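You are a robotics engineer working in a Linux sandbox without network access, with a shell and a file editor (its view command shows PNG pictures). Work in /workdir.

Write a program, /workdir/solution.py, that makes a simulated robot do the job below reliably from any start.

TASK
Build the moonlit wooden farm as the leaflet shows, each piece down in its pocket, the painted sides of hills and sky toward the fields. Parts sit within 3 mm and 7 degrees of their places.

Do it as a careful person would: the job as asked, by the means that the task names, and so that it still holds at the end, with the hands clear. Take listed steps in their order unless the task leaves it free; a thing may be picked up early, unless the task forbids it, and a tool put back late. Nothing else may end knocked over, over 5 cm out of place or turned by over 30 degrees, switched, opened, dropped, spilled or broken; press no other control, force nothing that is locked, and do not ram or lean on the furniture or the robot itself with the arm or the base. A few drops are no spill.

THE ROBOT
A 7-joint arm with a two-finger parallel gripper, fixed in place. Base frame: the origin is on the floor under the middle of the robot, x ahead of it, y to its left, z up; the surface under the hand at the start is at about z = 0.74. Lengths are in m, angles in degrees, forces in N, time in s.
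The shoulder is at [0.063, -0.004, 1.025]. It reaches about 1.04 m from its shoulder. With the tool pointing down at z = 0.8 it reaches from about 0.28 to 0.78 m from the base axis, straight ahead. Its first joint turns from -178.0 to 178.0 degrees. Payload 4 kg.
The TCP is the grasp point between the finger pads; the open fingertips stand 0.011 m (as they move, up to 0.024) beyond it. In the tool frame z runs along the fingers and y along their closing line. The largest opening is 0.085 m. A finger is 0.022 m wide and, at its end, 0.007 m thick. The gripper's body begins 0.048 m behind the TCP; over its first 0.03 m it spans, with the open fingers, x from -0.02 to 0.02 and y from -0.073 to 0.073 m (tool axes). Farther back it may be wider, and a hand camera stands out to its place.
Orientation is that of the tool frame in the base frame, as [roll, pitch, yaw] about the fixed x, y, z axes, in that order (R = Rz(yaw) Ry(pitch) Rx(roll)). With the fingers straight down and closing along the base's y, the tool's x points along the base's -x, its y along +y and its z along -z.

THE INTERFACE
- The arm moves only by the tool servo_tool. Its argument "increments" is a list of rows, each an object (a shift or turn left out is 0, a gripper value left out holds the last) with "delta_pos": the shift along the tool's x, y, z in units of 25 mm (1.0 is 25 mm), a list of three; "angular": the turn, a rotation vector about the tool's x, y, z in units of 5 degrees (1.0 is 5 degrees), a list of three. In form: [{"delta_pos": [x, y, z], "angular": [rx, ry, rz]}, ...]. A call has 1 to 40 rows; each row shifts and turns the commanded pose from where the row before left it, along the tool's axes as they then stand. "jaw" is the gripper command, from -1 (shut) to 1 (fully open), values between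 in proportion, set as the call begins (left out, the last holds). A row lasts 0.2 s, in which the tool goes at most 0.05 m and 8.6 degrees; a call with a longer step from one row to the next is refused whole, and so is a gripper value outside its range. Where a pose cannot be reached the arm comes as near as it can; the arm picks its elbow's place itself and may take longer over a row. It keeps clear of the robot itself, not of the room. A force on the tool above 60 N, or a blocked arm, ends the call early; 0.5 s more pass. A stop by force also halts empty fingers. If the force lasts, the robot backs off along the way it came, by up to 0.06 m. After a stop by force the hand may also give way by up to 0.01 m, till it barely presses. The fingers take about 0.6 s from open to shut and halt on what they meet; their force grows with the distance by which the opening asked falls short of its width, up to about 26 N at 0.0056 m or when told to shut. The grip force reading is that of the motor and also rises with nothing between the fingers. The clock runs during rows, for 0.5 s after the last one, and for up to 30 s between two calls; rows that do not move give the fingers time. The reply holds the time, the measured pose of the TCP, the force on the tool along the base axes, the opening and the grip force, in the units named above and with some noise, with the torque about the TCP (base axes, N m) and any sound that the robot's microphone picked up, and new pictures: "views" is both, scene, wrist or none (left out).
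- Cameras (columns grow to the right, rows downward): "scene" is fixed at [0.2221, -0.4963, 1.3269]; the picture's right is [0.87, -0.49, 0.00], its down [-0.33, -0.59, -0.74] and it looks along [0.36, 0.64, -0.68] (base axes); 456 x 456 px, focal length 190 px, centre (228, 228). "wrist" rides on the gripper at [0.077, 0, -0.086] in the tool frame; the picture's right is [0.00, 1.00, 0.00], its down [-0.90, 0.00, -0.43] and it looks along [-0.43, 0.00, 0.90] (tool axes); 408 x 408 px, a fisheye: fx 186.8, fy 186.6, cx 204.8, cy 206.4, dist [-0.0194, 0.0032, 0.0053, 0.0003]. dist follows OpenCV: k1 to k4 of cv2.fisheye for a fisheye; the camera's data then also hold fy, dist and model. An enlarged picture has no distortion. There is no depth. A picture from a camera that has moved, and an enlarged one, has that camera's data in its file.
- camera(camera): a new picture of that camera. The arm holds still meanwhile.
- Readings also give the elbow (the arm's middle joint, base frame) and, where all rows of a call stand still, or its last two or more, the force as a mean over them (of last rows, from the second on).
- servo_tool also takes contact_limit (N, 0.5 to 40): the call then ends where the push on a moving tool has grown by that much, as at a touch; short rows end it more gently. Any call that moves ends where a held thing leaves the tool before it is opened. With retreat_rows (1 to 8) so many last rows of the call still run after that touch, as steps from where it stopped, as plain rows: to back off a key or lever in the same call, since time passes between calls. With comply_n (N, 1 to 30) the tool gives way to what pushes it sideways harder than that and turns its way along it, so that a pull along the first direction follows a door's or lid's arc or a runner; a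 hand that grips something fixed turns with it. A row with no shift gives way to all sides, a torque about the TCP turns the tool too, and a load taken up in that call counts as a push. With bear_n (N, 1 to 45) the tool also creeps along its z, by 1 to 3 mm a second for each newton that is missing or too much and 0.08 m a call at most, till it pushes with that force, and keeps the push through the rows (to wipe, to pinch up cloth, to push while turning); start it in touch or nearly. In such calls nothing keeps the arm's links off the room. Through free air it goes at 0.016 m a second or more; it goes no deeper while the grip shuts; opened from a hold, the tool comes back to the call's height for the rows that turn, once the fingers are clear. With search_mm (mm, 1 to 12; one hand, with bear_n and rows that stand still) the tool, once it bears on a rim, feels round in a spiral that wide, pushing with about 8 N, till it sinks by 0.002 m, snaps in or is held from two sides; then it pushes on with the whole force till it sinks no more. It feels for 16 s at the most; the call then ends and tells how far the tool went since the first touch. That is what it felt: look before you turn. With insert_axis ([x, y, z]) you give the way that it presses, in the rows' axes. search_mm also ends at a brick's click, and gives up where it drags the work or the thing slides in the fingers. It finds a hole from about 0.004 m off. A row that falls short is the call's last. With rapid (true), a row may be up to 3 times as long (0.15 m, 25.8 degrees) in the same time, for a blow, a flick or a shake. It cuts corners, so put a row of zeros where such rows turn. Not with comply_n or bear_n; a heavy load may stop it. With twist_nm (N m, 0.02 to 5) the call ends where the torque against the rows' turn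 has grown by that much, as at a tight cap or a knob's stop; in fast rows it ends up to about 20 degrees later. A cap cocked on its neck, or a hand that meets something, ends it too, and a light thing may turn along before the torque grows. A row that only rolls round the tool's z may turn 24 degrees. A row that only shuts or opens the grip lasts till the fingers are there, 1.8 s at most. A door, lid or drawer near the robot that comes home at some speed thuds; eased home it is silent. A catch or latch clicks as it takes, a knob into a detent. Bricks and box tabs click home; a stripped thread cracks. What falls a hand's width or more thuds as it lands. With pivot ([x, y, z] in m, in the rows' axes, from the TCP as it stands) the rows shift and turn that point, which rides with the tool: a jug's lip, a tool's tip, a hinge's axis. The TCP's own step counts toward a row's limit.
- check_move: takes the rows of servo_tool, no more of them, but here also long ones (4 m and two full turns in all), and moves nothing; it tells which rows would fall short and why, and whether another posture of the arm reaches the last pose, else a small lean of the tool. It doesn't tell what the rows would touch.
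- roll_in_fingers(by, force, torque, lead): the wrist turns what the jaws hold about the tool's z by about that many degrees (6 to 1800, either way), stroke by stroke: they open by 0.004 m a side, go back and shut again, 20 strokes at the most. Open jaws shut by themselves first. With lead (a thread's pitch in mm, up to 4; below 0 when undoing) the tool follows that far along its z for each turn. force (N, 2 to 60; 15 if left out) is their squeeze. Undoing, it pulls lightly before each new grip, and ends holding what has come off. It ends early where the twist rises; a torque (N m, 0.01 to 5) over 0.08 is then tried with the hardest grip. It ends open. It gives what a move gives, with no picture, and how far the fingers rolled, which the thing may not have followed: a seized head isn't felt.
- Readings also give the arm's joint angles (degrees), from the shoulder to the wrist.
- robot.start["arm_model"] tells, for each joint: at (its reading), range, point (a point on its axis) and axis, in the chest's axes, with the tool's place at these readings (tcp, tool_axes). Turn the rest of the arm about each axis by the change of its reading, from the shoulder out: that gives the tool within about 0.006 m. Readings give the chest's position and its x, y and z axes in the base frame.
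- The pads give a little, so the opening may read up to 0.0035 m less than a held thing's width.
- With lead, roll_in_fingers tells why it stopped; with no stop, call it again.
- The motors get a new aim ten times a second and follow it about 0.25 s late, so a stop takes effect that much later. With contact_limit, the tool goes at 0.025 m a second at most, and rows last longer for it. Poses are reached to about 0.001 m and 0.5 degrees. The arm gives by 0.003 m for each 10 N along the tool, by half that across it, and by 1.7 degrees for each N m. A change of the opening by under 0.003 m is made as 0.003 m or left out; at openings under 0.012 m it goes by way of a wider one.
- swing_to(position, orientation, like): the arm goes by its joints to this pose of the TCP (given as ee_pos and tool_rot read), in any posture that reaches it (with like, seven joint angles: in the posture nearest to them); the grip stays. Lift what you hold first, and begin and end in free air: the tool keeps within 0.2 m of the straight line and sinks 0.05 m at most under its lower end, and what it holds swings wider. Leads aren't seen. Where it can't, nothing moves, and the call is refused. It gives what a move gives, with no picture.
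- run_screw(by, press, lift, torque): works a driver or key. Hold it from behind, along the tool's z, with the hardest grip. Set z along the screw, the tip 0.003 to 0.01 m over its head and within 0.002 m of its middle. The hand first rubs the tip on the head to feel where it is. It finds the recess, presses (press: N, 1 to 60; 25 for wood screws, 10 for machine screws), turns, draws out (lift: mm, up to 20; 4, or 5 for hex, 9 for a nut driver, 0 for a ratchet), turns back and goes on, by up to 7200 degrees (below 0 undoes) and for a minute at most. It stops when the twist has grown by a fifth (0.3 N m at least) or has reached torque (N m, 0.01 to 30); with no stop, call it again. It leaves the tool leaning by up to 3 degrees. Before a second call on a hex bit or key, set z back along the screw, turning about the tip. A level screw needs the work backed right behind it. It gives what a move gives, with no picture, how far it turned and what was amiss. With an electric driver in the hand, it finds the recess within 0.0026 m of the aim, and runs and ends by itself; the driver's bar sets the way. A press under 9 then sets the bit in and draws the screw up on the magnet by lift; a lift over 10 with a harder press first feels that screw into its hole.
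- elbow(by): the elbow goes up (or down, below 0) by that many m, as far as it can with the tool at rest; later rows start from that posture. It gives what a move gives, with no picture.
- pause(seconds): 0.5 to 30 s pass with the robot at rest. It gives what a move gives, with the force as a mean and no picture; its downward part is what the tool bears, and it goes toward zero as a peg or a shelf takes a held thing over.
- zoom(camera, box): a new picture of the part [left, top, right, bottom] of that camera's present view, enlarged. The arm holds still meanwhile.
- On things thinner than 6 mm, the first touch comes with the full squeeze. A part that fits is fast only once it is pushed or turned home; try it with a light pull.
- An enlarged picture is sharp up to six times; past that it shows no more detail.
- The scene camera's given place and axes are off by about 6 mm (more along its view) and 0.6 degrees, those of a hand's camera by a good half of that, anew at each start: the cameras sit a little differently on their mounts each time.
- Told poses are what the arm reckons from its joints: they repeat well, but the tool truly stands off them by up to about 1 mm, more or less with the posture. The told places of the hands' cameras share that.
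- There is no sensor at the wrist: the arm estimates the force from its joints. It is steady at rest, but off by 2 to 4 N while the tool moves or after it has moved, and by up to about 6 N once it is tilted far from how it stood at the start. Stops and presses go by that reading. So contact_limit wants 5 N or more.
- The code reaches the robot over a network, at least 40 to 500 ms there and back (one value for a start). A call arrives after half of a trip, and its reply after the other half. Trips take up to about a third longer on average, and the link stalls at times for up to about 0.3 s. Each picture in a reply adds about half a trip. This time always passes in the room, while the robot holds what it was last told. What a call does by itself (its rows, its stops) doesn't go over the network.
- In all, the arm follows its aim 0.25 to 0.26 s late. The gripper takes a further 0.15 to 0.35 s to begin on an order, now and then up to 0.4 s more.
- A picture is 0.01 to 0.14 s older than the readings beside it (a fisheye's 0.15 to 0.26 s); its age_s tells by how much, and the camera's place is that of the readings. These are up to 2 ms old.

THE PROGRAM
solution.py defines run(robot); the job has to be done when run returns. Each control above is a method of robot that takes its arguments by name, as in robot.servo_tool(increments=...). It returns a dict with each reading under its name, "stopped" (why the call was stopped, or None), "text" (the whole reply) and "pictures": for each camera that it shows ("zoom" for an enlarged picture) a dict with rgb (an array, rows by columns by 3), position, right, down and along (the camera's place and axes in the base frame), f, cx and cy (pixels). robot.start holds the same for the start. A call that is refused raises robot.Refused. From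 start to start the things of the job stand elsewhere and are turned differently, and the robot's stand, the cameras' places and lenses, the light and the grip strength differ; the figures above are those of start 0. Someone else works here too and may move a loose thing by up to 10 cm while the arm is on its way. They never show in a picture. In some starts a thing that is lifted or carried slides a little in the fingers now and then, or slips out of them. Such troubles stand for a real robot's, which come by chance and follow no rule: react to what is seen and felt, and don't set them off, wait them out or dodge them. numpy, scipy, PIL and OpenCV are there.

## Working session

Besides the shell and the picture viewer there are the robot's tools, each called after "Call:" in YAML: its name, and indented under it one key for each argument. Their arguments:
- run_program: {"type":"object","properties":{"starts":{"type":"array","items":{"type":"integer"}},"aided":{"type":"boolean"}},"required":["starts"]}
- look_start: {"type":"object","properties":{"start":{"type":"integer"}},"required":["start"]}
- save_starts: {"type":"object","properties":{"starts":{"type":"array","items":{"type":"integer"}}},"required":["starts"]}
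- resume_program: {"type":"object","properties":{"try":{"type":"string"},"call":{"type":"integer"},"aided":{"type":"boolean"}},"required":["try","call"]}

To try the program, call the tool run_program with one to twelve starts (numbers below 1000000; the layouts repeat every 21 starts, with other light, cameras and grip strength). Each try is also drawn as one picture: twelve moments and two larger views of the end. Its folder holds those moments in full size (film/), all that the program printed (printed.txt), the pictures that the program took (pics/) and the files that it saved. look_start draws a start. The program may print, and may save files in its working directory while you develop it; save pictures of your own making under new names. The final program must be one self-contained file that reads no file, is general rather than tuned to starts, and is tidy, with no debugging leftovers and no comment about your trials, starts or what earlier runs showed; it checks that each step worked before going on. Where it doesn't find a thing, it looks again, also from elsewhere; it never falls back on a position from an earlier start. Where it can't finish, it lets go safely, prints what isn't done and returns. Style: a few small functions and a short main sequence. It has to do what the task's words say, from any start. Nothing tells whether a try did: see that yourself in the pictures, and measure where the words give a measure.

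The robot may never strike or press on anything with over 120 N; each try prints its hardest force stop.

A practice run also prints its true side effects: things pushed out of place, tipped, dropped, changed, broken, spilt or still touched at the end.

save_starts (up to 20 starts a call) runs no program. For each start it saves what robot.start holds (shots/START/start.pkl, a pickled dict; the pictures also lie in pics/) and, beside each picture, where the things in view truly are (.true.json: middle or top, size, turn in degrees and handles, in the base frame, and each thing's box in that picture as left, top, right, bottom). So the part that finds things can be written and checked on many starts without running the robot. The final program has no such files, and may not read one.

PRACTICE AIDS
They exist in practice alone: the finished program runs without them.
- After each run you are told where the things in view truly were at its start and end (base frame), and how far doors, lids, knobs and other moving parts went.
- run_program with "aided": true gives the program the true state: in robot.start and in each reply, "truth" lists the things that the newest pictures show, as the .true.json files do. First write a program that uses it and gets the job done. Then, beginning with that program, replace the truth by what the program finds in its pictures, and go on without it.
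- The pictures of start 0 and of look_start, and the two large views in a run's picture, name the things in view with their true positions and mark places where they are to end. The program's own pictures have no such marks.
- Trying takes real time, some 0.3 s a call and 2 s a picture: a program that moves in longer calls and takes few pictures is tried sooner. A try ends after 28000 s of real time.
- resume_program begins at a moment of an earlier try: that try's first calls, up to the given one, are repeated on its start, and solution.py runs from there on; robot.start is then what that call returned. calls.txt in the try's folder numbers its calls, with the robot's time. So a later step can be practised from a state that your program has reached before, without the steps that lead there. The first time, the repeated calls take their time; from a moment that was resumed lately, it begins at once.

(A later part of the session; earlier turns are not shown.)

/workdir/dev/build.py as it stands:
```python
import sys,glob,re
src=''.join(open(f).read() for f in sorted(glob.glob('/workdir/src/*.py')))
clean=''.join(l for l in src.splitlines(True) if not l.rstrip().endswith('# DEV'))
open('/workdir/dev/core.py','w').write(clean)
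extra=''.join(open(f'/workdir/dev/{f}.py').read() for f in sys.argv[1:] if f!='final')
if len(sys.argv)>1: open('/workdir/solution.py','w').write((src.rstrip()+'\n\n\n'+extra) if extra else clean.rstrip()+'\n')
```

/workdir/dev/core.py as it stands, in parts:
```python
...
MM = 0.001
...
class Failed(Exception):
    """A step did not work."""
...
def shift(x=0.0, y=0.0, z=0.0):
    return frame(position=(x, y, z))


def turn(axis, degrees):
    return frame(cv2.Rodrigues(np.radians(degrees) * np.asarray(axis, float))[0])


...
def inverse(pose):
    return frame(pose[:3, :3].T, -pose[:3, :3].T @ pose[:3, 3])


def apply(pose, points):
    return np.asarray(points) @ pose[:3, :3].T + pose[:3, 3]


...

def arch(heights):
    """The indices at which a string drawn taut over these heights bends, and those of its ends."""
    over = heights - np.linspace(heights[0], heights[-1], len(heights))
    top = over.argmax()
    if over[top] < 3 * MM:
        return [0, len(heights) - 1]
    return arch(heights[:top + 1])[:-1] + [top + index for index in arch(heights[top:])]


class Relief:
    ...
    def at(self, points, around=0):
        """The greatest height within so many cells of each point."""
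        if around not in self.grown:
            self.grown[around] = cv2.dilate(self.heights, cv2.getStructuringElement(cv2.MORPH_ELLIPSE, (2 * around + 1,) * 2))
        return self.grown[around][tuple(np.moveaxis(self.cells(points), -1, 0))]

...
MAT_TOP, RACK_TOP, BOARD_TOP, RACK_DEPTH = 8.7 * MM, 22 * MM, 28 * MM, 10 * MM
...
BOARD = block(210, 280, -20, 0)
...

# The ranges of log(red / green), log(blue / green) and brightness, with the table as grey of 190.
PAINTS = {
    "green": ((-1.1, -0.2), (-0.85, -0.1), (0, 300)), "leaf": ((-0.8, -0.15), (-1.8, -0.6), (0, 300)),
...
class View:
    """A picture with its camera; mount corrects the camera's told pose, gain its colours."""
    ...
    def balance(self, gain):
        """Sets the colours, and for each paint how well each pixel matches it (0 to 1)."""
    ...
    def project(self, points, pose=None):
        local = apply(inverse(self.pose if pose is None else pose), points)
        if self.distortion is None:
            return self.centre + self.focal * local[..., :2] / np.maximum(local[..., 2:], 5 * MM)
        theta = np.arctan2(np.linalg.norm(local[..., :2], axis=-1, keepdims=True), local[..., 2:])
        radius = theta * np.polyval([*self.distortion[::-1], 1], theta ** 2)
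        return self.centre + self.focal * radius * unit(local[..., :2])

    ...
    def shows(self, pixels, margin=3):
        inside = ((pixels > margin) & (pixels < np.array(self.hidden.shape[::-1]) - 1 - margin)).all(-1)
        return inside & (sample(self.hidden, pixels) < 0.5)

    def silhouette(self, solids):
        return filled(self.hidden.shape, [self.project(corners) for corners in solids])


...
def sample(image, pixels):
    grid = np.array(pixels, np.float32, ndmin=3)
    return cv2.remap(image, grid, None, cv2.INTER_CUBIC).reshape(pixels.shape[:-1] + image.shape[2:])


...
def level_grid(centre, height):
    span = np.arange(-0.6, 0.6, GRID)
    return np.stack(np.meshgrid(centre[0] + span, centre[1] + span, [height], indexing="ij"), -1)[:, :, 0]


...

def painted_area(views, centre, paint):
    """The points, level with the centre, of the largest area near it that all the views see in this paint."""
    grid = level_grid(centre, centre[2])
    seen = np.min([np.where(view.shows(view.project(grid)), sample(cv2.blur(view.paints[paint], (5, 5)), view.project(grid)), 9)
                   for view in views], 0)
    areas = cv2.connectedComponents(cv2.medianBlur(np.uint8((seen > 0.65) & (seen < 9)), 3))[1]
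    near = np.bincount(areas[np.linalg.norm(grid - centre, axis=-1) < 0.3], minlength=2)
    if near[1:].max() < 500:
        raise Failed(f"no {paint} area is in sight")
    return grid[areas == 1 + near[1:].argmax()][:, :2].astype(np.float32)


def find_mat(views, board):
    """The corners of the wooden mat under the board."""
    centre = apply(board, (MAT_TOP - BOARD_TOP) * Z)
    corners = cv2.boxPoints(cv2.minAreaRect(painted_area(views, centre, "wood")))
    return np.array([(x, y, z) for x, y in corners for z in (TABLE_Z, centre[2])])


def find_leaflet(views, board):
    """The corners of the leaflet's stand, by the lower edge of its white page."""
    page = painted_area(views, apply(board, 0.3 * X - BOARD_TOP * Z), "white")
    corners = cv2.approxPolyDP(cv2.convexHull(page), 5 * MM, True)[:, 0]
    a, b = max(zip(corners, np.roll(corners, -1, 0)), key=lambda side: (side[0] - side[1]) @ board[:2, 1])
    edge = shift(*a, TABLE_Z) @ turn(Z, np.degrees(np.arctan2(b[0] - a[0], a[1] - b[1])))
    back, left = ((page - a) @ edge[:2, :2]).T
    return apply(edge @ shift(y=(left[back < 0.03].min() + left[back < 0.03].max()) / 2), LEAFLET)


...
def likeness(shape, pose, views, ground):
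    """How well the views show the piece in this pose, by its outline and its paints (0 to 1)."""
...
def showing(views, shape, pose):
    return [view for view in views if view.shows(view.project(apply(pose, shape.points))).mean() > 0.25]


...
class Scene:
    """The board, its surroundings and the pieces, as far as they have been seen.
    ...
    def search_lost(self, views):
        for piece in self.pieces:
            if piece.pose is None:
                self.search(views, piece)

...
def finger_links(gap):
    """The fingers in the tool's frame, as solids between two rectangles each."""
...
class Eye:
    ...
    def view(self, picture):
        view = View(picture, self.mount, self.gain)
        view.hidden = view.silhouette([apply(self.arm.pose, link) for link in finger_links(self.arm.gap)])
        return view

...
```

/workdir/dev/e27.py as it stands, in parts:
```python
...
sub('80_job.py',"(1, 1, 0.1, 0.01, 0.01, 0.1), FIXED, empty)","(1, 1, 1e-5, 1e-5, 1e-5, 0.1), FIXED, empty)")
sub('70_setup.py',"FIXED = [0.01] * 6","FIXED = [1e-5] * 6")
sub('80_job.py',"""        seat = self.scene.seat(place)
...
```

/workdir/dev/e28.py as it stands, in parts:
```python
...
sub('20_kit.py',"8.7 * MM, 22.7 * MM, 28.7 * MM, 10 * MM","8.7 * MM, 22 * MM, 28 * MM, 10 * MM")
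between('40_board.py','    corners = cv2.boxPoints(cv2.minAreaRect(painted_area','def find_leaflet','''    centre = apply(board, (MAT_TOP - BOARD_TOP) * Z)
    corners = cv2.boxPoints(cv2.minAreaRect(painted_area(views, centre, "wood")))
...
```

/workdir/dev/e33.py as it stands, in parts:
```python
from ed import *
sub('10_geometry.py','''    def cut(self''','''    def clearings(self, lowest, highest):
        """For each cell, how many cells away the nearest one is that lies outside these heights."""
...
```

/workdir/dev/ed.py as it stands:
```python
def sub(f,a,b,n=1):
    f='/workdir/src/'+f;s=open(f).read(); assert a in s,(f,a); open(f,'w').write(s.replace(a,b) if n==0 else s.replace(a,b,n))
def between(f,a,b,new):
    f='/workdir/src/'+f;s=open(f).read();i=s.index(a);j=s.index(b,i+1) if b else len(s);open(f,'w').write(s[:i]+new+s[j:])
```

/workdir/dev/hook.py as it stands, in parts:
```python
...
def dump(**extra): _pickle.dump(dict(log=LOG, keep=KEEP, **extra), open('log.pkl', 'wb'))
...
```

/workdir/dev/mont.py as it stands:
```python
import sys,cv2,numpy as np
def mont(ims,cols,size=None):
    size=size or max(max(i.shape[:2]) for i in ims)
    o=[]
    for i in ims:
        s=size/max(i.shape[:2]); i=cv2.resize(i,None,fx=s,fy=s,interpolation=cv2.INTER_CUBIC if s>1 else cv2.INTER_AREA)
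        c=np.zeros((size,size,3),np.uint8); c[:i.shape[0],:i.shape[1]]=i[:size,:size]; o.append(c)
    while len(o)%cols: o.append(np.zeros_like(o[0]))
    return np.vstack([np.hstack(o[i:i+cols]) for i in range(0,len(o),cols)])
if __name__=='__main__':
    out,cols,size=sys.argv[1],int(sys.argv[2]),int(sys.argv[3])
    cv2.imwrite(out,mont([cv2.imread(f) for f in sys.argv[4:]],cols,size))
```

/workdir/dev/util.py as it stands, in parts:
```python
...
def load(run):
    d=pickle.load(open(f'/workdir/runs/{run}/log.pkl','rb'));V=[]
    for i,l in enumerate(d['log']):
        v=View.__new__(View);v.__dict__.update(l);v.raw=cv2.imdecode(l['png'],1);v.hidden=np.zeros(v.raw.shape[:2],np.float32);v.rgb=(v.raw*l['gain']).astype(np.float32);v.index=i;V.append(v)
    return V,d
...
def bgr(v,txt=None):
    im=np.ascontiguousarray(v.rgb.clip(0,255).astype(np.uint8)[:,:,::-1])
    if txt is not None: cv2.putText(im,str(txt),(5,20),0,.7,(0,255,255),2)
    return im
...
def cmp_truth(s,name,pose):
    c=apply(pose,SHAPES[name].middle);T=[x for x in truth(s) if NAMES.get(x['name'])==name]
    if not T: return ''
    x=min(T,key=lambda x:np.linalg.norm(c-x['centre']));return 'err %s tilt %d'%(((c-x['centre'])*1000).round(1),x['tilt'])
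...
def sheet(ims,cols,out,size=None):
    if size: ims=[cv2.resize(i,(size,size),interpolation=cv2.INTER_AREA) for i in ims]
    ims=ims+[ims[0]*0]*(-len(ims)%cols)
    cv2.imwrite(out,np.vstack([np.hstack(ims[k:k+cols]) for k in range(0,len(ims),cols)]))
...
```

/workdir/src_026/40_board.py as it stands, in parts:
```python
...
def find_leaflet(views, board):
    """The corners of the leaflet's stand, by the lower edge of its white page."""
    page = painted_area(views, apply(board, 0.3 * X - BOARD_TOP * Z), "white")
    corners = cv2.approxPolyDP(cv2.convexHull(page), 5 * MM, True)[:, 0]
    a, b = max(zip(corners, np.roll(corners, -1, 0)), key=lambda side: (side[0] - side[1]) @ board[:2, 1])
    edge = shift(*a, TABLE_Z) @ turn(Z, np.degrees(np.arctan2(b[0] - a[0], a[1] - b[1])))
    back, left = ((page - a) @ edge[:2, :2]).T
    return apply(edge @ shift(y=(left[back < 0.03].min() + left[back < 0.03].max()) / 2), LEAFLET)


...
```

View /tmp/a.png

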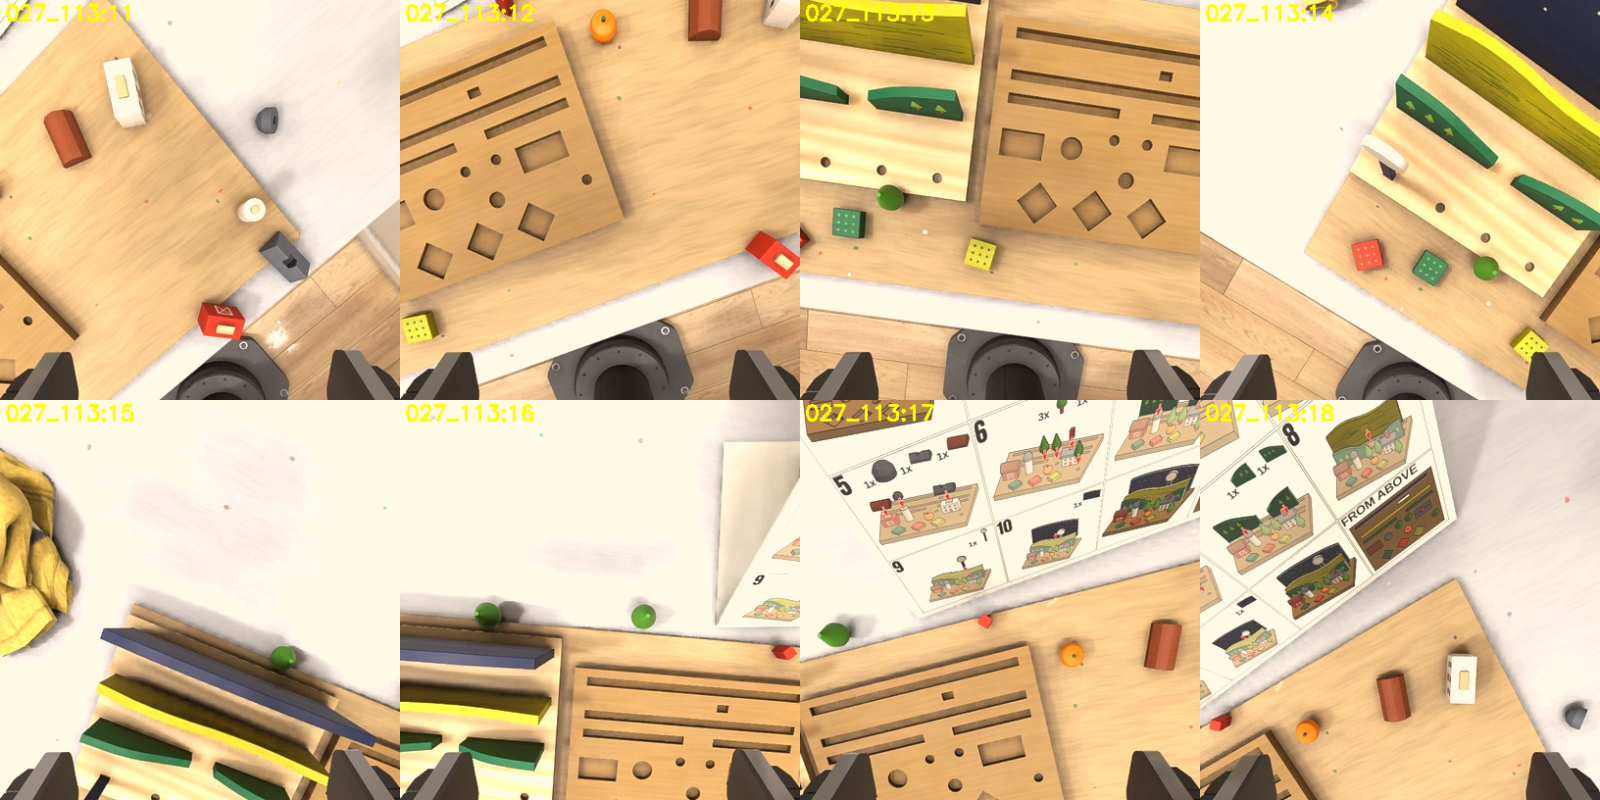

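```bash
cd /workdir/dev; export OMP_NUM_THREADS=1; cat > t41.py <<'E'
from util import *
import os
out={}
for r in sorted(glob.glob('/workdir/runs/02[1267]_start*')):
    name=os.path.basename(r)
    try: d=pickle.load(open(r+'/log.pkl','rb'))
    except Exception as e: print(name,e); continue
    idx=d['keep'][0][3]
    cal=[l for l in open(r+'/out.txt') if 'CAL' in l][0]
    b=np.array(cal.split('[')[2].strip(' ]\n').split(),float)
    B=shift(*b[:3]/1000)@turn(Z,b[5])
    ks=[k for k in d['keep'] if k[0]=='board']
    if ks: B=ks[0][2]
    out[name]=(B,[d['log'][i] for i in range(idx[-1]+1)],idx)
pickle.dump(out,open('surveys.pkl','wb'))
print(len(out))
E
python3 t41.py; cat >> util.py <<'E'
@functools.lru_cache(1)
def SURVEYS(): return pickle.load(open('/workdir/dev/surveys.pkl','rb'))
def mkview(l,gain=1.0):
    v=View.__new__(View);v.__dict__.update(l);v.raw=cv2.imdecode(l['png'],1);v.hidden=np.zeros(v.raw.shape[:2],np.float32)
    v.hidden=v.silhouette([apply(v.tool,l) for l in finger_links(v.gap)])
    if gain is not None: v.balance(gain)
    return v
def old_gain(views):
    colours = np.vstack([view.raw[::4, ::4].reshape(-1, 3) for view in views])
    return 190 / np.median(colours[(colours.min(1) > 100) & (colours.max(1) < 1.3 * colours.min(1))], 0)
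E
cat > t42.py <<'E'
from util import *
for name,(B,log,idx) in SURVEYS().items():
    V=[mkview(log[i],None) for i in idx];g=old_gain(V)
    for v in V: v.balance(g)
    mat=apply(inverse(B),find_mat(V,B))*1000;lf=apply(inverse(B),find_leaflet(V,B))*1000
    pts=apply(B,np.stack(np.meshgrid(np.arange(-100,100,5),np.arange(-135,135,5),[0]),-1).reshape(-1,3)*MM)
    col=np.median(np.vstack([sample(v.raw.astype(np.float32),v.project(pts))[v.shows(v.project(pts))] for v in V]),0)
    sat=np.mean([(v.raw[...,1]>250).mean() for v in V])
    s=int(name.split('start')[1])
    print(name,'L%d'%(s%21),'table',(190/g).round(),'board',(col*g).round(),'sat %.2f'%sat,'mat',mat.min(0)[:2].round(),mat.max(0)[:2].round(),'leaf',lf[0,:2].round(),lf[1,:2].round())
E
python3 t42.py | sort -k2.2n
```

```text
48
021_start21 L0 table [175. 165. 154.] board [159. 125.  79.] sat 0.00 mat [-180. -408.] [144. 408.] leaf [ 302. -353.] [214.  62.]
021_start22 L1 table [231. 220. 215.] board [150. 121.  77.] sat 0.06 mat [-181. -408.] [147. 407.] leaf [ 224. -332.] [239.  91.]
021_start23 L2 table [214. 210. 203.] board [157. 124.  80.] sat 0.01 mat [-181. -410.] [147. 408.] leaf [ 202. -422.] [164.  -0.]
021_start24 L3 table [192. 185. 209.] board [160. 127.  82.] sat 0.00 mat [-181. -407.] [145. 410.] leaf [ 213. -383.] [235.  40.]
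021_start25 L4 table [197. 193. 194.] board [157. 126.  80.] sat 0.01 mat [-180. -408.] [144. 408.] leaf [ 213. -313.] [281. 106.]
021_start26 L5 table [168. 166. 168.] board [152. 120.  78.] sat 0.00 mat [-183. -407.] [144. 407.] leaf [ 226. -374.] [189.  49.]
021_start33 L12 table [184. 178. 175.] board [159. 127.  81.] sat 0.00 mat [-180. -407.] [144. 407.] leaf [ 227. -294.] [295. 124.]
021_start34 L13 table [194. 190. 188.] board [151. 120.  77.] sat 0.00 mat [-181. -407.] [147. 407.] leaf [ 186. -351.] [268.  65.]
021_start36 L15 table [197. 185. 168.] board [152. 121.  77.] sat 0.00 mat [-181. -407.] [147. 408.] leaf [ 250. -374.] [213.  49.]
021_start48 L6 table [187. 181. 176.] board [153. 121.  77.] sat 0.00 mat [-180. -407.] [146. 407.] leaf [ 178. -353.] [232.  67.]
021_start56 L14 table [173. 168. 160.] board [153. 121.  77.] sat 0.00 mat [-180. -407.] [144. 407.] leaf [ 242. -324.] [198.  97.]
021_start59 L17 table [193. 184. 172.] board [154. 122.  78.] sat 0.00 mat [-180. -407.] [146. 407.] leaf [ 299. -385.] [187.  24.]
022_start63 L0 table [209. 199. 190.] board [158. 126.  81.] sat 0.00 mat [-180. -408.] [147. 408.] leaf [ 301. -353.] [217.  63.]
022_start64 L1 table [193. 176. 164.] board [159. 126.  80.] sat 0.00 mat [-180. -409.] [146. 409.] leaf [ 224. -333.] [237.  91.]
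022_start65 L2 table [188. 184. 185.] board [160. 127.  83.] sat 0.00 mat [-181. -407.] [147. 407.] leaf [ 199. -422.] [164.   0.]
022_start67 L4 table [212. 209. 212.] board [150. 121.  79.] sat 0.01 mat [-180. -408.] [144. 408.] leaf [ 213. -315.] [281. 104.]
022_start68 L5 table [175. 172. 165.] board [160. 128.  83.] sat 0.00 mat [-181. -408.] [145. 407.] leaf [ 227. -374.] [187.  49.]
022_start69 L6 table [189. 179. 170.] board [149. 119.  77.] sat 0.00 mat [-181. -407.] [145. 407.] leaf [ 179. -353.] [228.  68.]
022_start70 L7 table [219. 214. 214.] board [160. 129.  84.] sat 0.03 mat [-180. -408.] [144. 408.] leaf [ 165. -263.] [173. 161.]
022_start71 L8 table [184. 180. 176.] board [161. 129.  83.] sat 0.00 mat [-181. -408.] [145. 408.] leaf [ 202. -449.] [165. -26.]
022_start75 L12 table [164. 154. 146.] board [150. 118.  75.] sat 0.00 mat [-180. -407.] [144. 407.] leaf [ 232. -296.] [291. 124.]
022_start77 L14 table [199. 183. 169.] board [156. 125.  80.] sat 0.00 mat [-180. -407.] [146. 407.] leaf [ 242. -327.] [196.  95.]
022_start78 L15 table [199. 193. 184.] board [155. 124.  80.] sat 0.00 mat [-181. -407.] [145. 407.] leaf [ 254. -373.] [213.  49.]
022_start80 L17 table [202. 186. 174.] board [148. 117.  74.] sat 0.00 mat [-181. -408.] [147. 408.] leaf [ 296. -385.] [186.  24.]
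026_start100 L16 table [163. 155. 143.] board [152. 120.  76.] sat 0.00 mat [-181. -410.] [147. 407.] leaf [ 281. -341.] [177.  70.]
026_start102 L18 table [188. 183. 176.] board [151. 120.  78.] sat 0.00 mat [-181. -410.] [147. 408.] leaf [ 170. -382.] [201.  41.]
026_start103 L19 table [173. 171. 166.] board [154. 123.  80.] sat 0.00 mat [-181. -407.] [147. 410.] leaf [ 254. -307.] [206. 115.]
026_start104 L20 table [181. 178. 185.] board [157. 124.  80.] sat 0.00 mat [-180. -407.] [144. 407.] leaf [ 206. -287.] [263. 133.]
026_start87 L3 table [195. 186. 177.] board [157. 125.  80.] sat 0.00 mat [-180. -407.] [144. 409.] leaf [ 211. -382.] [237.  41.]
026_start90 L6 table [185. 182. 185.] board [153. 122.  78.] sat 0.00 mat [-180. -407.] [146. 407.] leaf [ 179. -352.] [231.  69.]
026_start91 L7 table [187. 175. 165.] board [153. 121.  77.] sat 0.00 mat [-180. -408.] [144. 408.] leaf [ 166. -251.] [169. 173.]
026_start92 L8 table [169. 157. 148.] board [155. 122.  78.] sat 0.00 mat [-181. -408.] [145. 408.] leaf [ 200. -448.] [165. -26.]
026_start93 L9 table [185. 180. 176.] board [158. 125.  80.] sat 0.00 mat [-181. -408.] [145. 410.] leaf [ 204. -351.] [238.  72.]
026_start94 L10 table [195. 177. 168.] board [159. 125.  79.] sat 0.00 mat [-180. -407.] [146. 409.] leaf [ 193. -314.] [271. 103.]
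026_start95 L11 table [183. 184. 183.] board [156. 124.  80.] sat 0.00 mat [-181. -410.] [147. 407.] leaf [ 168. -330.] [220.  91.]
026_start97 L13 table [175. 166. 156.] board [159. 124.  79.] sat 0.00 mat [-180. -407.] [144. 407.] leaf [ 189. -352.] [265.  65.]
027_start105 L0 table [198. 195. 185.] board [159. 127.  81.] sat 0.00 mat [-180. -408.] [144. 408.] leaf [ 300. -353.] [214.  62.]
027_start106 L1 table [166. 163. 166.] board [157. 123.  80.] sat 0.00 mat [-181. -407.] [145. 407.] leaf [ 226. -333.] [239.  91.]
027_start107 L2 table [198. 192. 197.] board [159. 128.  83.] sat 0.00 mat [-180. -407.] [144. 409.] leaf [ 199. -422.] [162.   0.]
027_start108 L3 table [180. 175. 171.] board [156. 125.  80.] sat 0.00 mat [-181. -407.] [147. 407.] leaf [ 215. -383.] [235.  40.]
027_start109 L4 table [190. 181. 180.] board [153. 122.  79.] sat 0.00 mat [-180. -408.] [144. 408.] leaf [ 213. -313.] [281. 106.]
027_start110 L5 table [173. 174. 181.] board [161. 128.  83.] sat 0.00 mat [-183. -408.] [145. 408.] leaf [ 226. -374.] [189.  48.]
027_start111 L6 table [179. 180. 176.] board [150. 119.  77.] sat 0.00 mat [-181. -407.] [144. 407.] leaf [ 176. -353.] [231.  68.]
027_start112 L7 table [165. 159. 151.] board [163. 128.  81.] sat 0.00 mat [-181. -408.] [145. 408.] leaf [ 162. -256.] [173. 168.]
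027_start113 L8 table [255. 253. 240.] board [165. 125.  81.] sat 0.22 mat [-181. -410.] [147. 408.] leaf [141.  22.] [-96. 373.]
027_start114 L9 table [160. 163. 169.] board [150. 117.  76.] sat 0.00 mat [-181. -407.] [145. 410.] leaf [ 206. -345.] [241.  77.]
027_start115 L10 table [163. 151. 142.] board [162. 127.  81.] sat 0.00 mat [-181. -410.] [147. 410.] leaf [ 191. -315.] [271. 101.]
027_start116 L11 table [190. 189. 185.] board [165. 132.  86.] sat 0.00 mat [-181. -407.] [145. 407.] leaf [ 171. -297.] [222. 124.]
```

```bash
cd /workdir/dev; export OMP_NUM_THREADS=1; cat > t43.py <<'E'
from util import *
ims=[]
for name in ('027_start113','021_start22'):
    B,log,idx=SURVEYS()[name]
    for i in idx[5:]:
        v=mkview(log[i],None);ims.append(np.ascontiguousarray(v.raw[...,::-1]))
B,log,idx=SURVEYS()['027_start113']
for i in idx[5:]:
    v=mkview(log[i],None);b=v.raw[...,2].astype(float);ims.append(cv2.cvtColor(np.uint8(((b-200)*255/55).clip(0,255)),cv2.COLOR_GRAY2BGR))
sheet(ims,3,'/tmp/a.png',400)
E
python3 t43.py
```

```text
(no output)
```

View /tmp/a.png

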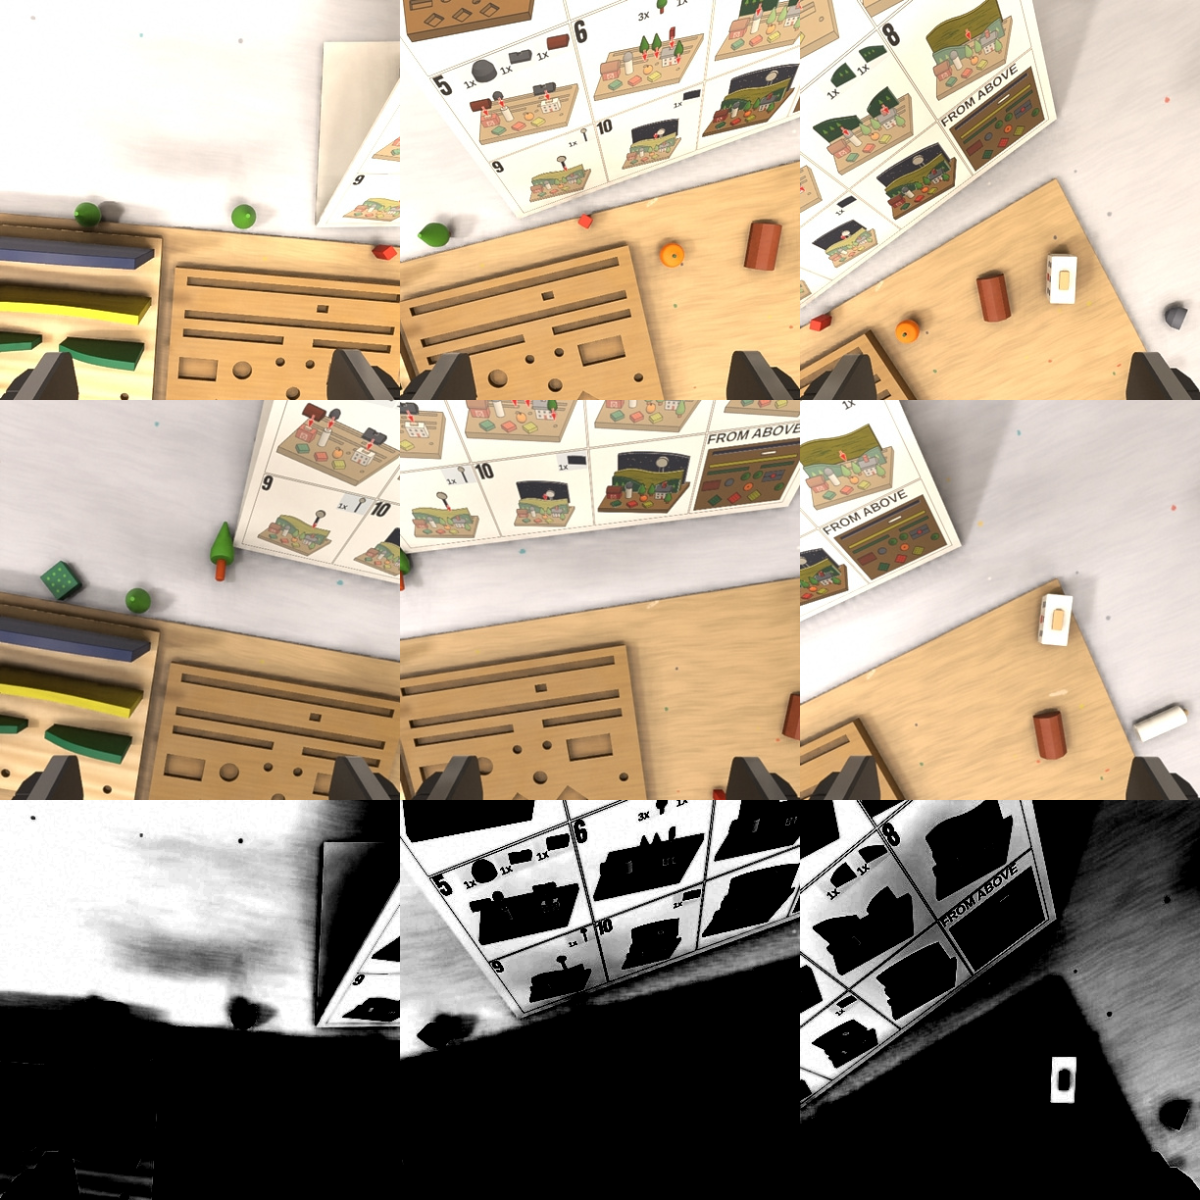

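```bash
cd /workdir/dev; export OMP_NUM_THREADS=1; cp -r ../src ../src_027; cat ed.py; cat > e37.py <<'E'
from ed import *
between('40_board','def painted_area','def find_mat','''def marked_area(views, marks, centre):
    """The points, level with the centre, of the largest area near it that is marked in all the views that show it."""
    grid = level_grid(centre, centre[2])
    seen = np.min([np.where(view.shows(view.project(grid)), sample(cv2.blur(mark, (5, 5)), view.project(grid)), 9)
                   for view, mark in zip(views, marks)], 0)
    areas = cv2.connectedComponents(cv2.medianBlur(np.uint8((seen > 0.65) & (seen < 9)), 3))[1]
    near = np.bincount(areas[np.linalg.norm(grid - centre, axis=-1) < 0.3], minlength=2)
    if near[1:].max() < 500:
        raise Failed("the mat or the leaflet is not in sight")
    return grid[areas == 1 + near[1:].argmax()][:, :2].astype(np.float32)


def printed_paper(view):
    """How well each pixel matches white paper with print around it."""
    lines = np.float32(cv2.morphologyEx(view.rgb[..., 2], cv2.MORPH_BLACKHAT, np.ones((5, 5))) > 10)
    return view.paints["white"] * cv2.erode(cv2.dilate(lines, disc(27)), disc(20))


''')
sub('40_board','painted_area(views, centre, "wood")','marked_area(views, [view.paints["wood"] for view in views], centre)')
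sub('40_board','painted_area(views, apply(board, 0.3 * X - BOARD_TOP * Z), "white")','marked_area(views, map(printed_paper, views), apply(board, 0.3 * X - BOARD_TOP * Z))')
sub('10_geometry','cv2.dilate(self.heights, cv2.getStructuringElement(cv2.MORPH_ELLIPSE, (2 * around + 1,) * 2))','cv2.dilate(self.heights, disc(around))')
sub('10_geometry','def arch(','''def disc(radius):
    return cv2.getStructuringElement(cv2.MORPH_ELLIPSE, (2 * radius + 1,) * 2)


def arch(''')
sub('70_setup','''    colours = np.vstack([view.raw[::4, ::4].reshape(-1, 3) for view in views])
    eye.gain = 190 / np.median(colours[(colours.min(1) > 100) & (colours.max(1) < 1.3 * colours.min(1))], 0)
''','''    eye.gain = BOARD_COLOUR / board_colour(views, board)
''')
sub('40_board','def marked_area','''def board_colour(views, board):
    face = [apply(board, BOARD)]
    return np.median(np.vstack([view.raw[view.silhouette(face) > view.hidden] for view in views]), 0)


def marked_area''')
sub('30_view','''# The ranges of log(red / green), log(blue / green) and brightness, with the table as grey of 190.
''','''# The ranges of log(red / green), log(blue / green) and brightness, in a light that gives the board this colour.
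BOARD_COLOUR = (156, 124, 80)
''')
E
python3 e37.py; python3 build.py; cat > t42.py <<'E'
from util import *
for name,(B,log,idx) in SURVEYS().items():
    V=[mkview(log[i],None) for i in idx];g0=old_gain(V);g=BOARD_COLOUR/board_colour(V,B)
    for v in V: v.balance(g)
    mat=apply(inverse(B),find_mat(V,B))*1000;lf=apply(inverse(B),find_leaflet(V,B))*1000
    s=int(name.split('start')[1])
    print(name,'L%d'%(s%21),g/g0,'mat',mat.min(0)[:2].round(),mat.max(0)[:2].round(),'leaf',lf[0,:2].round(),lf[1,:2].round())
E
python3 t42.py | sort -k2.3n
```

```text
def sub(f,a,b,n=1):
    f='/workdir/src/'+f;s=open(f).read(); assert a in s,(f,a); open(f,'w').write(s.replace(a,b) if n==0 else s.replace(a,b,n))
def between(f,a,b,new):
    f='/workdir/src/'+f;s=open(f).read();i=s.index(a);j=s.index(b,i+1) if b else len(s);open(f,'w').write(s[:i]+new+s[j:])Traceback (most recent call last):
  File "/workdir/dev/e37.py", line 2, in <module>
    between('40_board','def painted_area','def find_mat','''def marked_area(views, marks, centre):
    ~~~~~~~^^^^^^^^^^^^^^^^^^^^^^^^^^^^^^^^^^^^^^^^^^^^^^^^^^^^^^^^^^^^^^^^^^^^^^^^^^^^^^^^^^^^^^^
        """The points, level with the centre, of the largest area near it that is marked in all the views that show it."""
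        ^^^^^^^^^^^^^^^^^^^^^^^^^^^^^^^^^^^^^^^^^^^^^^^^^^^^^^^^^^^^^^^^^^^^^^^^^^^^^^^^^^^^^^^^^^^^^^^^^^^^^^^^^^^^^^^^^^
    ...<15 lines>...
    
    
    ''')
    ^^^^
  File "/workdir/dev/ed.py", line 4, in between
    f='/workdir/src/'+f;s=open(f).read();i=s.index(a);j=s.index(b,i+1) if b else len(s);open(f,'w').write(s[:i]+new+s[j:])
                          ~~~~^^^
FileNotFoundError: [Errno 2] No such file or directory: '/workdir/src/40_board'
Traceback (most recent call last):
  File "/workdir/dev/t42.py", line 3, in <module>
    V=[mkview(log[i],None) for i in idx];g0=old_gain(V);g=BOARD_COLOUR/board_colour(V,B)
                                                          ^^^^^^^^^^^^
NameError: name 'BOARD_COLOUR' is not defined
```

```bash
cd /workdir/dev; export OMP_NUM_THREADS=1; diff -r ../src ../src_027 && echo same; cat > ed.py <<'E'
def _p(f): return '/workdir/src/'+f+('' if f.endswith('.py') else '.py')
def sub(f,a,b,n=1):
    f=_p(f);s=open(f).read(); assert a in s,(f,a); open(f,'w').write(s.replace(a,b) if n==0 else s.replace(a,b,n))
def between(f,a,b,new):
    f=_p(f);s=open(f).read();i=s.index(a);j=s.index(b,i+1) if b else len(s);open(f,'w').write(s[:i]+new+s[j:])
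E
python3 e37.py; python3 build.py; python3 t42.py | sort -k2.3n
```

```text
same
021_start21 L0 [0.98 0.99 1.01] mat [-180. -408.] [144. 408.] leaf [ 272. -200.] [182. 215.]
022_start63 L0 [0.99 0.98 0.98] mat [-180. -408.] [147. 408.] leaf [ 301. -353.] [217.  63.]
027_start105 L0 [0.98 0.97 0.97] mat [-180. -408.] [144. 408.] leaf [ 300. -353.] [214.  62.]
021_start22 L1 [1.04 1.03 1.03] mat [-181. -408.] [147. 407.] leaf [ 226. -333.] [239.  91.]
022_start64 L1 [0.98 0.98 1.  ] mat [-180. -407.] [146. 407.] leaf [ 228. -279.] [243. 144.]
027_start106 L1 [0.99 1.   1.  ] mat [-181. -410.] [145. 407.] leaf [ 223. -332.] [239.  91.]
021_start23 L2 [1.   1.   0.99] mat [-181. -410.] [147. 408.] leaf [ 197. -422.] [164.   1.]
022_start65 L2 [0.97 0.97 0.96] mat [-183. -408.] [147. 408.] leaf [ 197. -424.] [162.  -1.]
027_start107 L2 [0.98 0.97 0.96] mat [-180. -407.] [144. 409.] leaf [ 199. -422.] [164.   1.]
021_start24 L3 [0.97 0.97 0.97] mat [-181. -407.] [145. 410.] leaf [ 213. -383.] [234.  41.]
026_start87 L3 [0.99 0.99 0.99] mat [-180. -407.] [144. 409.] leaf [ 211. -382.] [237.  41.]
027_start108 L3 [0.99 0.98 0.99] mat [-181. -407.] [147. 407.] leaf [ 215. -383.] [235.  40.]
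021_start25 L4 [1.   0.99 1.  ] mat [-180. -408.] [144. 408.] leaf [ 213. -313.] [281. 106.]
022_start67 L4 [1.04 1.03 1.01] mat [-180. -408.] [144. 408.] leaf [ 213. -315.] [278. 104.]
027_start109 L4 [1.02 1.02 1.01] mat [-180. -408.] [144. 408.] leaf [ 213. -314.] [281. 105.]
021_start26 L5 [1.03 1.03 1.03] mat [-183. -407.] [144. 407.] leaf [ 226. -374.] [187.  48.]
022_start68 L5 [0.97 0.97 0.96] mat [-181. -408.] [145. 407.] leaf [ 227. -374.] [187.  49.]
027_start110 L5 [0.97 0.97 0.96] mat [-183. -408.] [145. 408.] leaf [ 224. -374.] [187.  49.]
021_start48 L6 [1.02 1.02 1.03] mat [-180. -407.] [146. 407.] leaf [ 178. -353.] [229.  68.]
022_start69 L6 [1.03 1.03 1.04] mat [-181. -407.] [145. 407.] leaf [ 178. -353.] [230.  68.]
026_start90 L6 [1.01 1.02 1.01] mat [-180. -407.] [146. 407.] leaf [ 179. -352.] [233.  69.]
027_start111 L6 [1.03 1.04 1.03] mat [-181. -407.] [147. 407.] leaf [ 176. -357.] [227.  64.]
022_start70 L7 [0.97 0.95 0.95] mat [-180. -408.] [144. 408.] leaf [ 165. -251.] [173. 173.]
026_start91 L7 [1.02 1.03 1.04] mat [-180. -408.] [144. 408.] leaf [ 165. -252.] [173. 172.]
027_start112 L7 [0.96 0.97 0.99] mat [-181. -408.] [145. 408.] leaf [ 215. -353.] [209.  71.]
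022_start71 L8 [0.97 0.97 0.98] mat [-181. -408.] [145. 408.] leaf [ 202. -448.] [165. -25.]
026_start92 L8 [1.01 1.01 1.04] mat [-181. -408.] [145. 408.] leaf [ 202. -448.] [164. -26.]
027_start113 L8 [0.94 0.98 0.99] mat [-181. -408.] [147. 408.] leaf [ 202. -449.] [165. -27.]
026_start93 L9 [0.99 1.   1.02] mat [-181. -408.] [145. 408.] leaf [ 209. -346.] [241.  77.]
027_start114 L9 [1.04 1.05 1.05] mat [-181. -407.] [145. 410.] leaf [ 205. -345.] [239.  78.]
026_start94 L10 [0.99 1.   1.01] mat [-180. -407.] [146. 407.] leaf [ 190. -314.] [273. 102.]
027_start115 L10 [0.96 0.97 0.98] mat [-181. -410.] [147. 410.] leaf [ 192. -313.] [272. 103.]
026_start95 L11 [1.   0.99 0.99] mat [-181. -410.] [147. 410.] leaf [ 168. -329.] [216.  92.]
027_start116 L11 [0.95 0.93 0.93] mat [-181. -407.] [147. 407.] leaf [ 172. -299.] [220. 122.]
021_start33 L12 [0.98 0.98 0.98] mat [-180. -407.] [144. 407.] leaf [ 230. -294.] [295. 125.]
022_start75 L12 [1.04 1.06 1.08] mat [-180. -407.] [144. 407.] leaf [ 313. -407.] [254.  13.]
021_start34 L13 [1.03 1.03 1.03] mat [-181. -407.] [147. 407.] leaf [ 186. -351.] [266.  65.]
026_start97 L13 [0.98 1.   1.01] mat [-180. -407.] [144. 407.] leaf [ 187. -353.] [267.  63.]
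021_start56 L14 [1.02 1.02 1.04] mat [-180. -407.] [144. 407.] leaf [ 240. -278.] [195. 144.]
022_start77 L14 [1.   0.99 1.  ] mat [-180. -407.] [144. 407.] leaf [ 238. -278.] [192. 143.]
021_start36 L15 [1.02 1.02 1.03] mat [-181. -407.] [147. 408.] leaf [ 254. -374.] [213.  48.]
022_start78 L15 [1.01 0.99 1.01] mat [-181. -407.] [145. 407.] leaf [ 244. -254.] [200. 168.]
026_start100 L16 [1.02 1.03 1.06] mat [-181. -407.] [147. 407.] leaf [ 346. -435.] [220. -31.]
021_start59 L17 [1.01 1.02 1.03] mat [-180. -407.] [144. 407.] leaf [ 287. -339.] [180.  72.]
022_start80 L17 [1.06 1.06 1.08] mat [-181. -408.] [147. 408.] leaf [ 287. -334.] [179.  75.]
026_start102 L18 [1.04 1.03 1.02] mat [-181. -410.] [147. 408.] leaf [ 168. -382.] [196.  41.]
026_start103 L19 [1.01 1.01 1.  ] mat [-181. -407.] [147. 410.] leaf [ 254. -307.] [206. 114.]
026_start104 L20 [0.99 0.99 1.  ] mat [-180. -407.] [144. 407.] leaf [ 209. -287.] [263. 133.]
```

```bash
cd /workdir/dev; export OMP_NUM_THREADS=1; cat > t43.py <<'E'
from util import *
ims=[]
for name in ('021_start21','027_start112','026_start100'):
    B,log,idx=SURVEYS()[name]
    V=[mkview(log[i],None) for i in idx];g=BOARD_COLOUR/board_colour(V,B)
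    for v in V[5:]:
        v.balance(g);ims.append(bgr(v))
    for v in V[5:]:
        lines = np.float32(cv2.morphologyEx(v.rgb[..., 2], cv2.MORPH_BLACKHAT, np.ones((5, 5))) > 10)
        ims.append(np.uint8(np.dstack([lines,printed_paper(v),v.paints['white']])*255))
sheet(ims,6,'/tmp/a.png',270)
E
python3 t43.py
```

```text
(no output)
```

View /tmp/a.png

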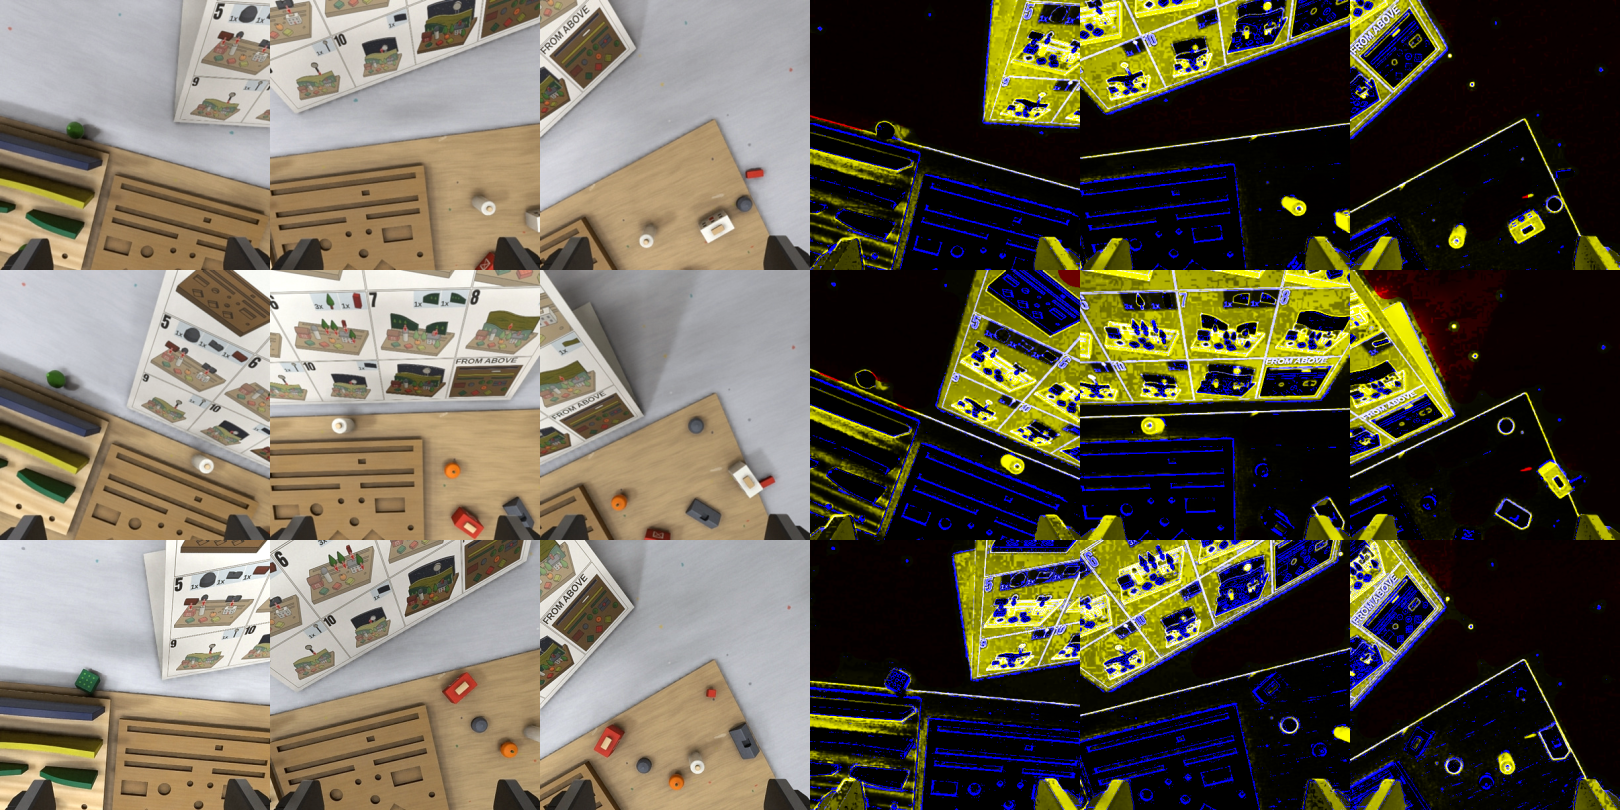

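```bash
cd /workdir/dev; export OMP_NUM_THREADS=1; cat > e38.py <<'E'
from ed import *
between('40_board','def board_colour','def marked_area','''def colour_gain(views, board):
    """The gain that makes the table grey and gives the board its usual brightness."""
    colours = np.vstack([view.raw[::4, ::4].reshape(-1, 3) for view in views]).astype(float)
    wood = np.median(np.vstack([view.raw[view.silhouette([apply(board, BOARD)]) > view.hidden] for view in views]), 0)
    table = np.median(colours[(colours.min(1) > 0.9 * wood[1]) & (colours.max(1) < np.minimum(1.3 * colours.min(1), 250))], 0)
    return BOARD_GREEN / wood[1] * table[1] / table


''')
sub('70_setup','BOARD_COLOUR / board_colour(views, board)','colour_gain(views, board)')
between('30_view','# The ranges of','PAINTS = ','''BOARD_GREEN = 124

# The ranges of log(red / green), log(blue / green) and brightness, with the table as grey of about 190.
''')
between('40_board','def printed_paper','def find_mat','''def printed_paper(view):
    """Marks the white paper that has print around it."""
    lines = np.uint8(cv2.morphologyEx(view.rgb[..., 2], cv2.MORPH_BLACKHAT, np.ones((5, 5))) > 10)
    paper = (cv2.blur(view.paints["white"], (5, 5)) > 0.5) * cv2.erode(cv2.dilate(lines, disc(27)), disc(22))
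    return np.float32(cv2.morphologyEx(cv2.morphologyEx(paper, cv2.MORPH_OPEN, disc(2)), cv2.MORPH_CLOSE, disc(5)))


''')
E
python3 e38.py; python3 build.py; cat > t42.py <<'E'
from util import *
R={}
for name,(B,log,idx) in SURVEYS().items():
    V=[mkview(log[i],None) for i in idx];g0=old_gain(V);g=colour_gain(V,B)
    for v in V: v.balance(g)
    mat=apply(inverse(B),find_mat(V,B))*1000;lf=apply(inverse(B),find_leaflet(V,B))*1000
    s=int(name.split('start')[1])
    R.setdefault(s%21,[]).append((s,np.r_[lf[0,:2],lf[1,:2]].round().astype(int).tolist(),(g/g0).round(2).tolist()))
for L in sorted(R): print(L,*[f'{s}:{l}' for s,l,g in R[L]],'dcast',max(round(np.ptp(g),2) for s,l,g in R[L]))
E
python3 t42.py
```

```text
0 21:[290, -354, 214, 63] 63:[301, -354, 217, 61] 105:[290, -353, 213, 64] dcast 0.01
1 22:[224, -335, 239, 88] 64:[221, -344, 234, 80] 106:[223, -332, 239, 91] dcast 0.0
2 23:[197, -422, 164, 1] 65:[199, -422, 164, 0] 107:[198, -422, 164, 1] dcast 0.0
3 24:[213, -383, 234, 41] 87:[211, -382, 237, 41] 108:[215, -383, 235, 40] dcast 0.0
4 25:[213, -313, 281, 106] 67:[213, -315, 281, 104] 109:[213, -313, 281, 105] dcast 0.01
5 26:[226, -374, 187, 48] 68:[227, -375, 188, 47] 110:[229, -374, 189, 48] dcast 0.0
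6 48:[178, -353, 232, 67] 69:[179, -353, 231, 68] 90:[179, -352, 233, 68] 111:[176, -353, 232, 67] dcast 0.01
7 70:[165, -249, 173, 175] 91:[166, -245, 169, 179] 112:[162, -288, 167, 136] dcast 0.01
8 71:[201, -448, 165, -25] 92:[196, -448, 162, -26] 113:[200, -423, 156, -1] dcast 0.06
9 93:[204, -353, 238, 70] 114:[206, -352, 238, 70] dcast 0.0
10 94:[192, -317, 270, 100] 115:[190, -320, 268, 97] dcast 0.0
11 95:[168, -330, 215, 92] 116:[166, -330, 216, 91] dcast 0.0
12 33:[227, -297, 290, 123] 75:[226, -295, 291, 124] dcast 0.01
13 34:[186, -351, 266, 65] 97:[180, -352, 265, 63] dcast 0.0
14 56:[242, -325, 198, 96] 77:[242, -335, 197, 87] dcast 0.01
15 36:[250, -376, 211, 46] 78:[252, -373, 213, 49] dcast 0.0
16 100:[286, -344, 176, 65] dcast 0.0
17 59:[297, -386, 190, 24] 80:[297, -390, 188, 20] dcast 0.01
18 102:[172, -383, 197, 40] dcast 0.01
19 103:[252, -310, 206, 112] dcast 0.0
20 104:[206, -289, 263, 131] dcast 0.0
```

```bash
cd /workdir/dev; export OMP_NUM_THREADS=1; sed -i 's/back < 0.03/back < 0.02/g' ../src/40_board.py; python3 build.py; python3 t42.py | grep "^7 \|^8 \|^0 \|^1 \|^14 \|^11 "; cat > t44.py <<'E'
from util import *
for name in sys.argv[1:]:
    B,log,idx=SURVEYS()[name];s=int(name.split('start')[1])
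    V=[mkview(log[i],None) for i in idx];g=colour_gain(V,B)
    for v in V: v.balance(g)
    sc=Scene(B,V);sc.search_lost(V)
    for p in sc.pieces:
        if p.pose is None: print(name,p.name,'NONE');continue
        print(name,p.name,'%.2f'%likeness(p.shape,p.pose,showing(V,p.shape,p.pose),sc.ground),(apply(inverse(B),p.middle)*1000).round(),'tilt',round(p.tilt),cmp_truth(s,p.name,p.pose))
E
python3 t44.py 027_start113
```

```text
0 21:[290, -353, 214, 64] 63:[300, -352, 217, 64] 105:[289, -352, 213, 65] dcast 0.01
1 22:[224, -335, 239, 88] 64:[221, -344, 234, 80] 106:[223, -332, 239, 91] dcast 0.0
7 70:[165, -249, 173, 175] 91:[166, -245, 169, 179] 112:[162, -288, 167, 136] dcast 0.01
8 71:[200, -446, 164, -24] 92:[196, -447, 162, -24] 113:[200, -425, 156, -3] dcast 0.06
11 95:[168, -330, 215, 92] 116:[166, -330, 216, 91] dcast 0.0
14 56:[242, -326, 198, 96] 77:[242, -333, 197, 89] dcast 0.01
027_start113 sky 0.88 [117. 280.  55.] tilt 0 err [ 1.  -1.3 -1.7] tilt 0
027_start113 olive hill 0.90 [ 62. 280.  31.] tilt 0 err [ 1.  -0.9 -3.1] tilt 0
027_start113 wide hill 0.81 [  7. 342.  21.] tilt 0 err [ 1.1 -1.2 -2.5] tilt 0
027_start113 moon NONE
027_start113 narrow hill 0.75 [  7. 210.  20.] tilt 0 err [ 0.5 -0.5 -2. ] tilt 0
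027_start113 farmhouse NONE
027_start113 farmhouse roof 0.91 [-191. -379.   -7.] tilt 17 err [ 0.7 -0.6 -0.2] tilt 15
027_start113 tree 0.75 [-86. 229.  14.] tilt 0 err [ 0.6 -1.1 -1.7] tilt 0
027_start113 tree 0.79 [165.  65.   6.] tilt 0 err [ 0.4 -0.7 -0.6] tilt 0
027_start113 tree 0.66 [153. 233.   6.] tilt 0 err [ 1.2 -0.4 -0.6] tilt 0
027_start113 silo NONE
027_start113 barn 0.74 [-195. -277.   -1.] tilt 17 err [ 0.4 -0.5 -1. ] tilt 17
027_start113 barn roof 0.85 [  65. -283.   -8.] tilt 0 err [ 0.3 -0.9 -1.4] tilt 0
027_start113 green tile 0.83 [-119.  278.  -10.] tilt 0 err [ 0.9 -1.2 -1.3] tilt 0
027_start113 red tile 0.86 [-145.  346.  -10.] tilt 5 err [ 0.7 -0.6 -1.1] tilt 0
027_start113 olive tile 0.81 [-133.  129.  -11.] tilt 0 err [ 0.3 -0.3 -2.1] tilt 0
027_start113 pumpkin 0.60 [  82. -179.   -2.] tilt 0 
027_start113 dome 0.76 [ -60. -456.  -17.] tilt 120 
027_start113 chimney 0.77 [140. -96.  -5.] tilt 0 
```

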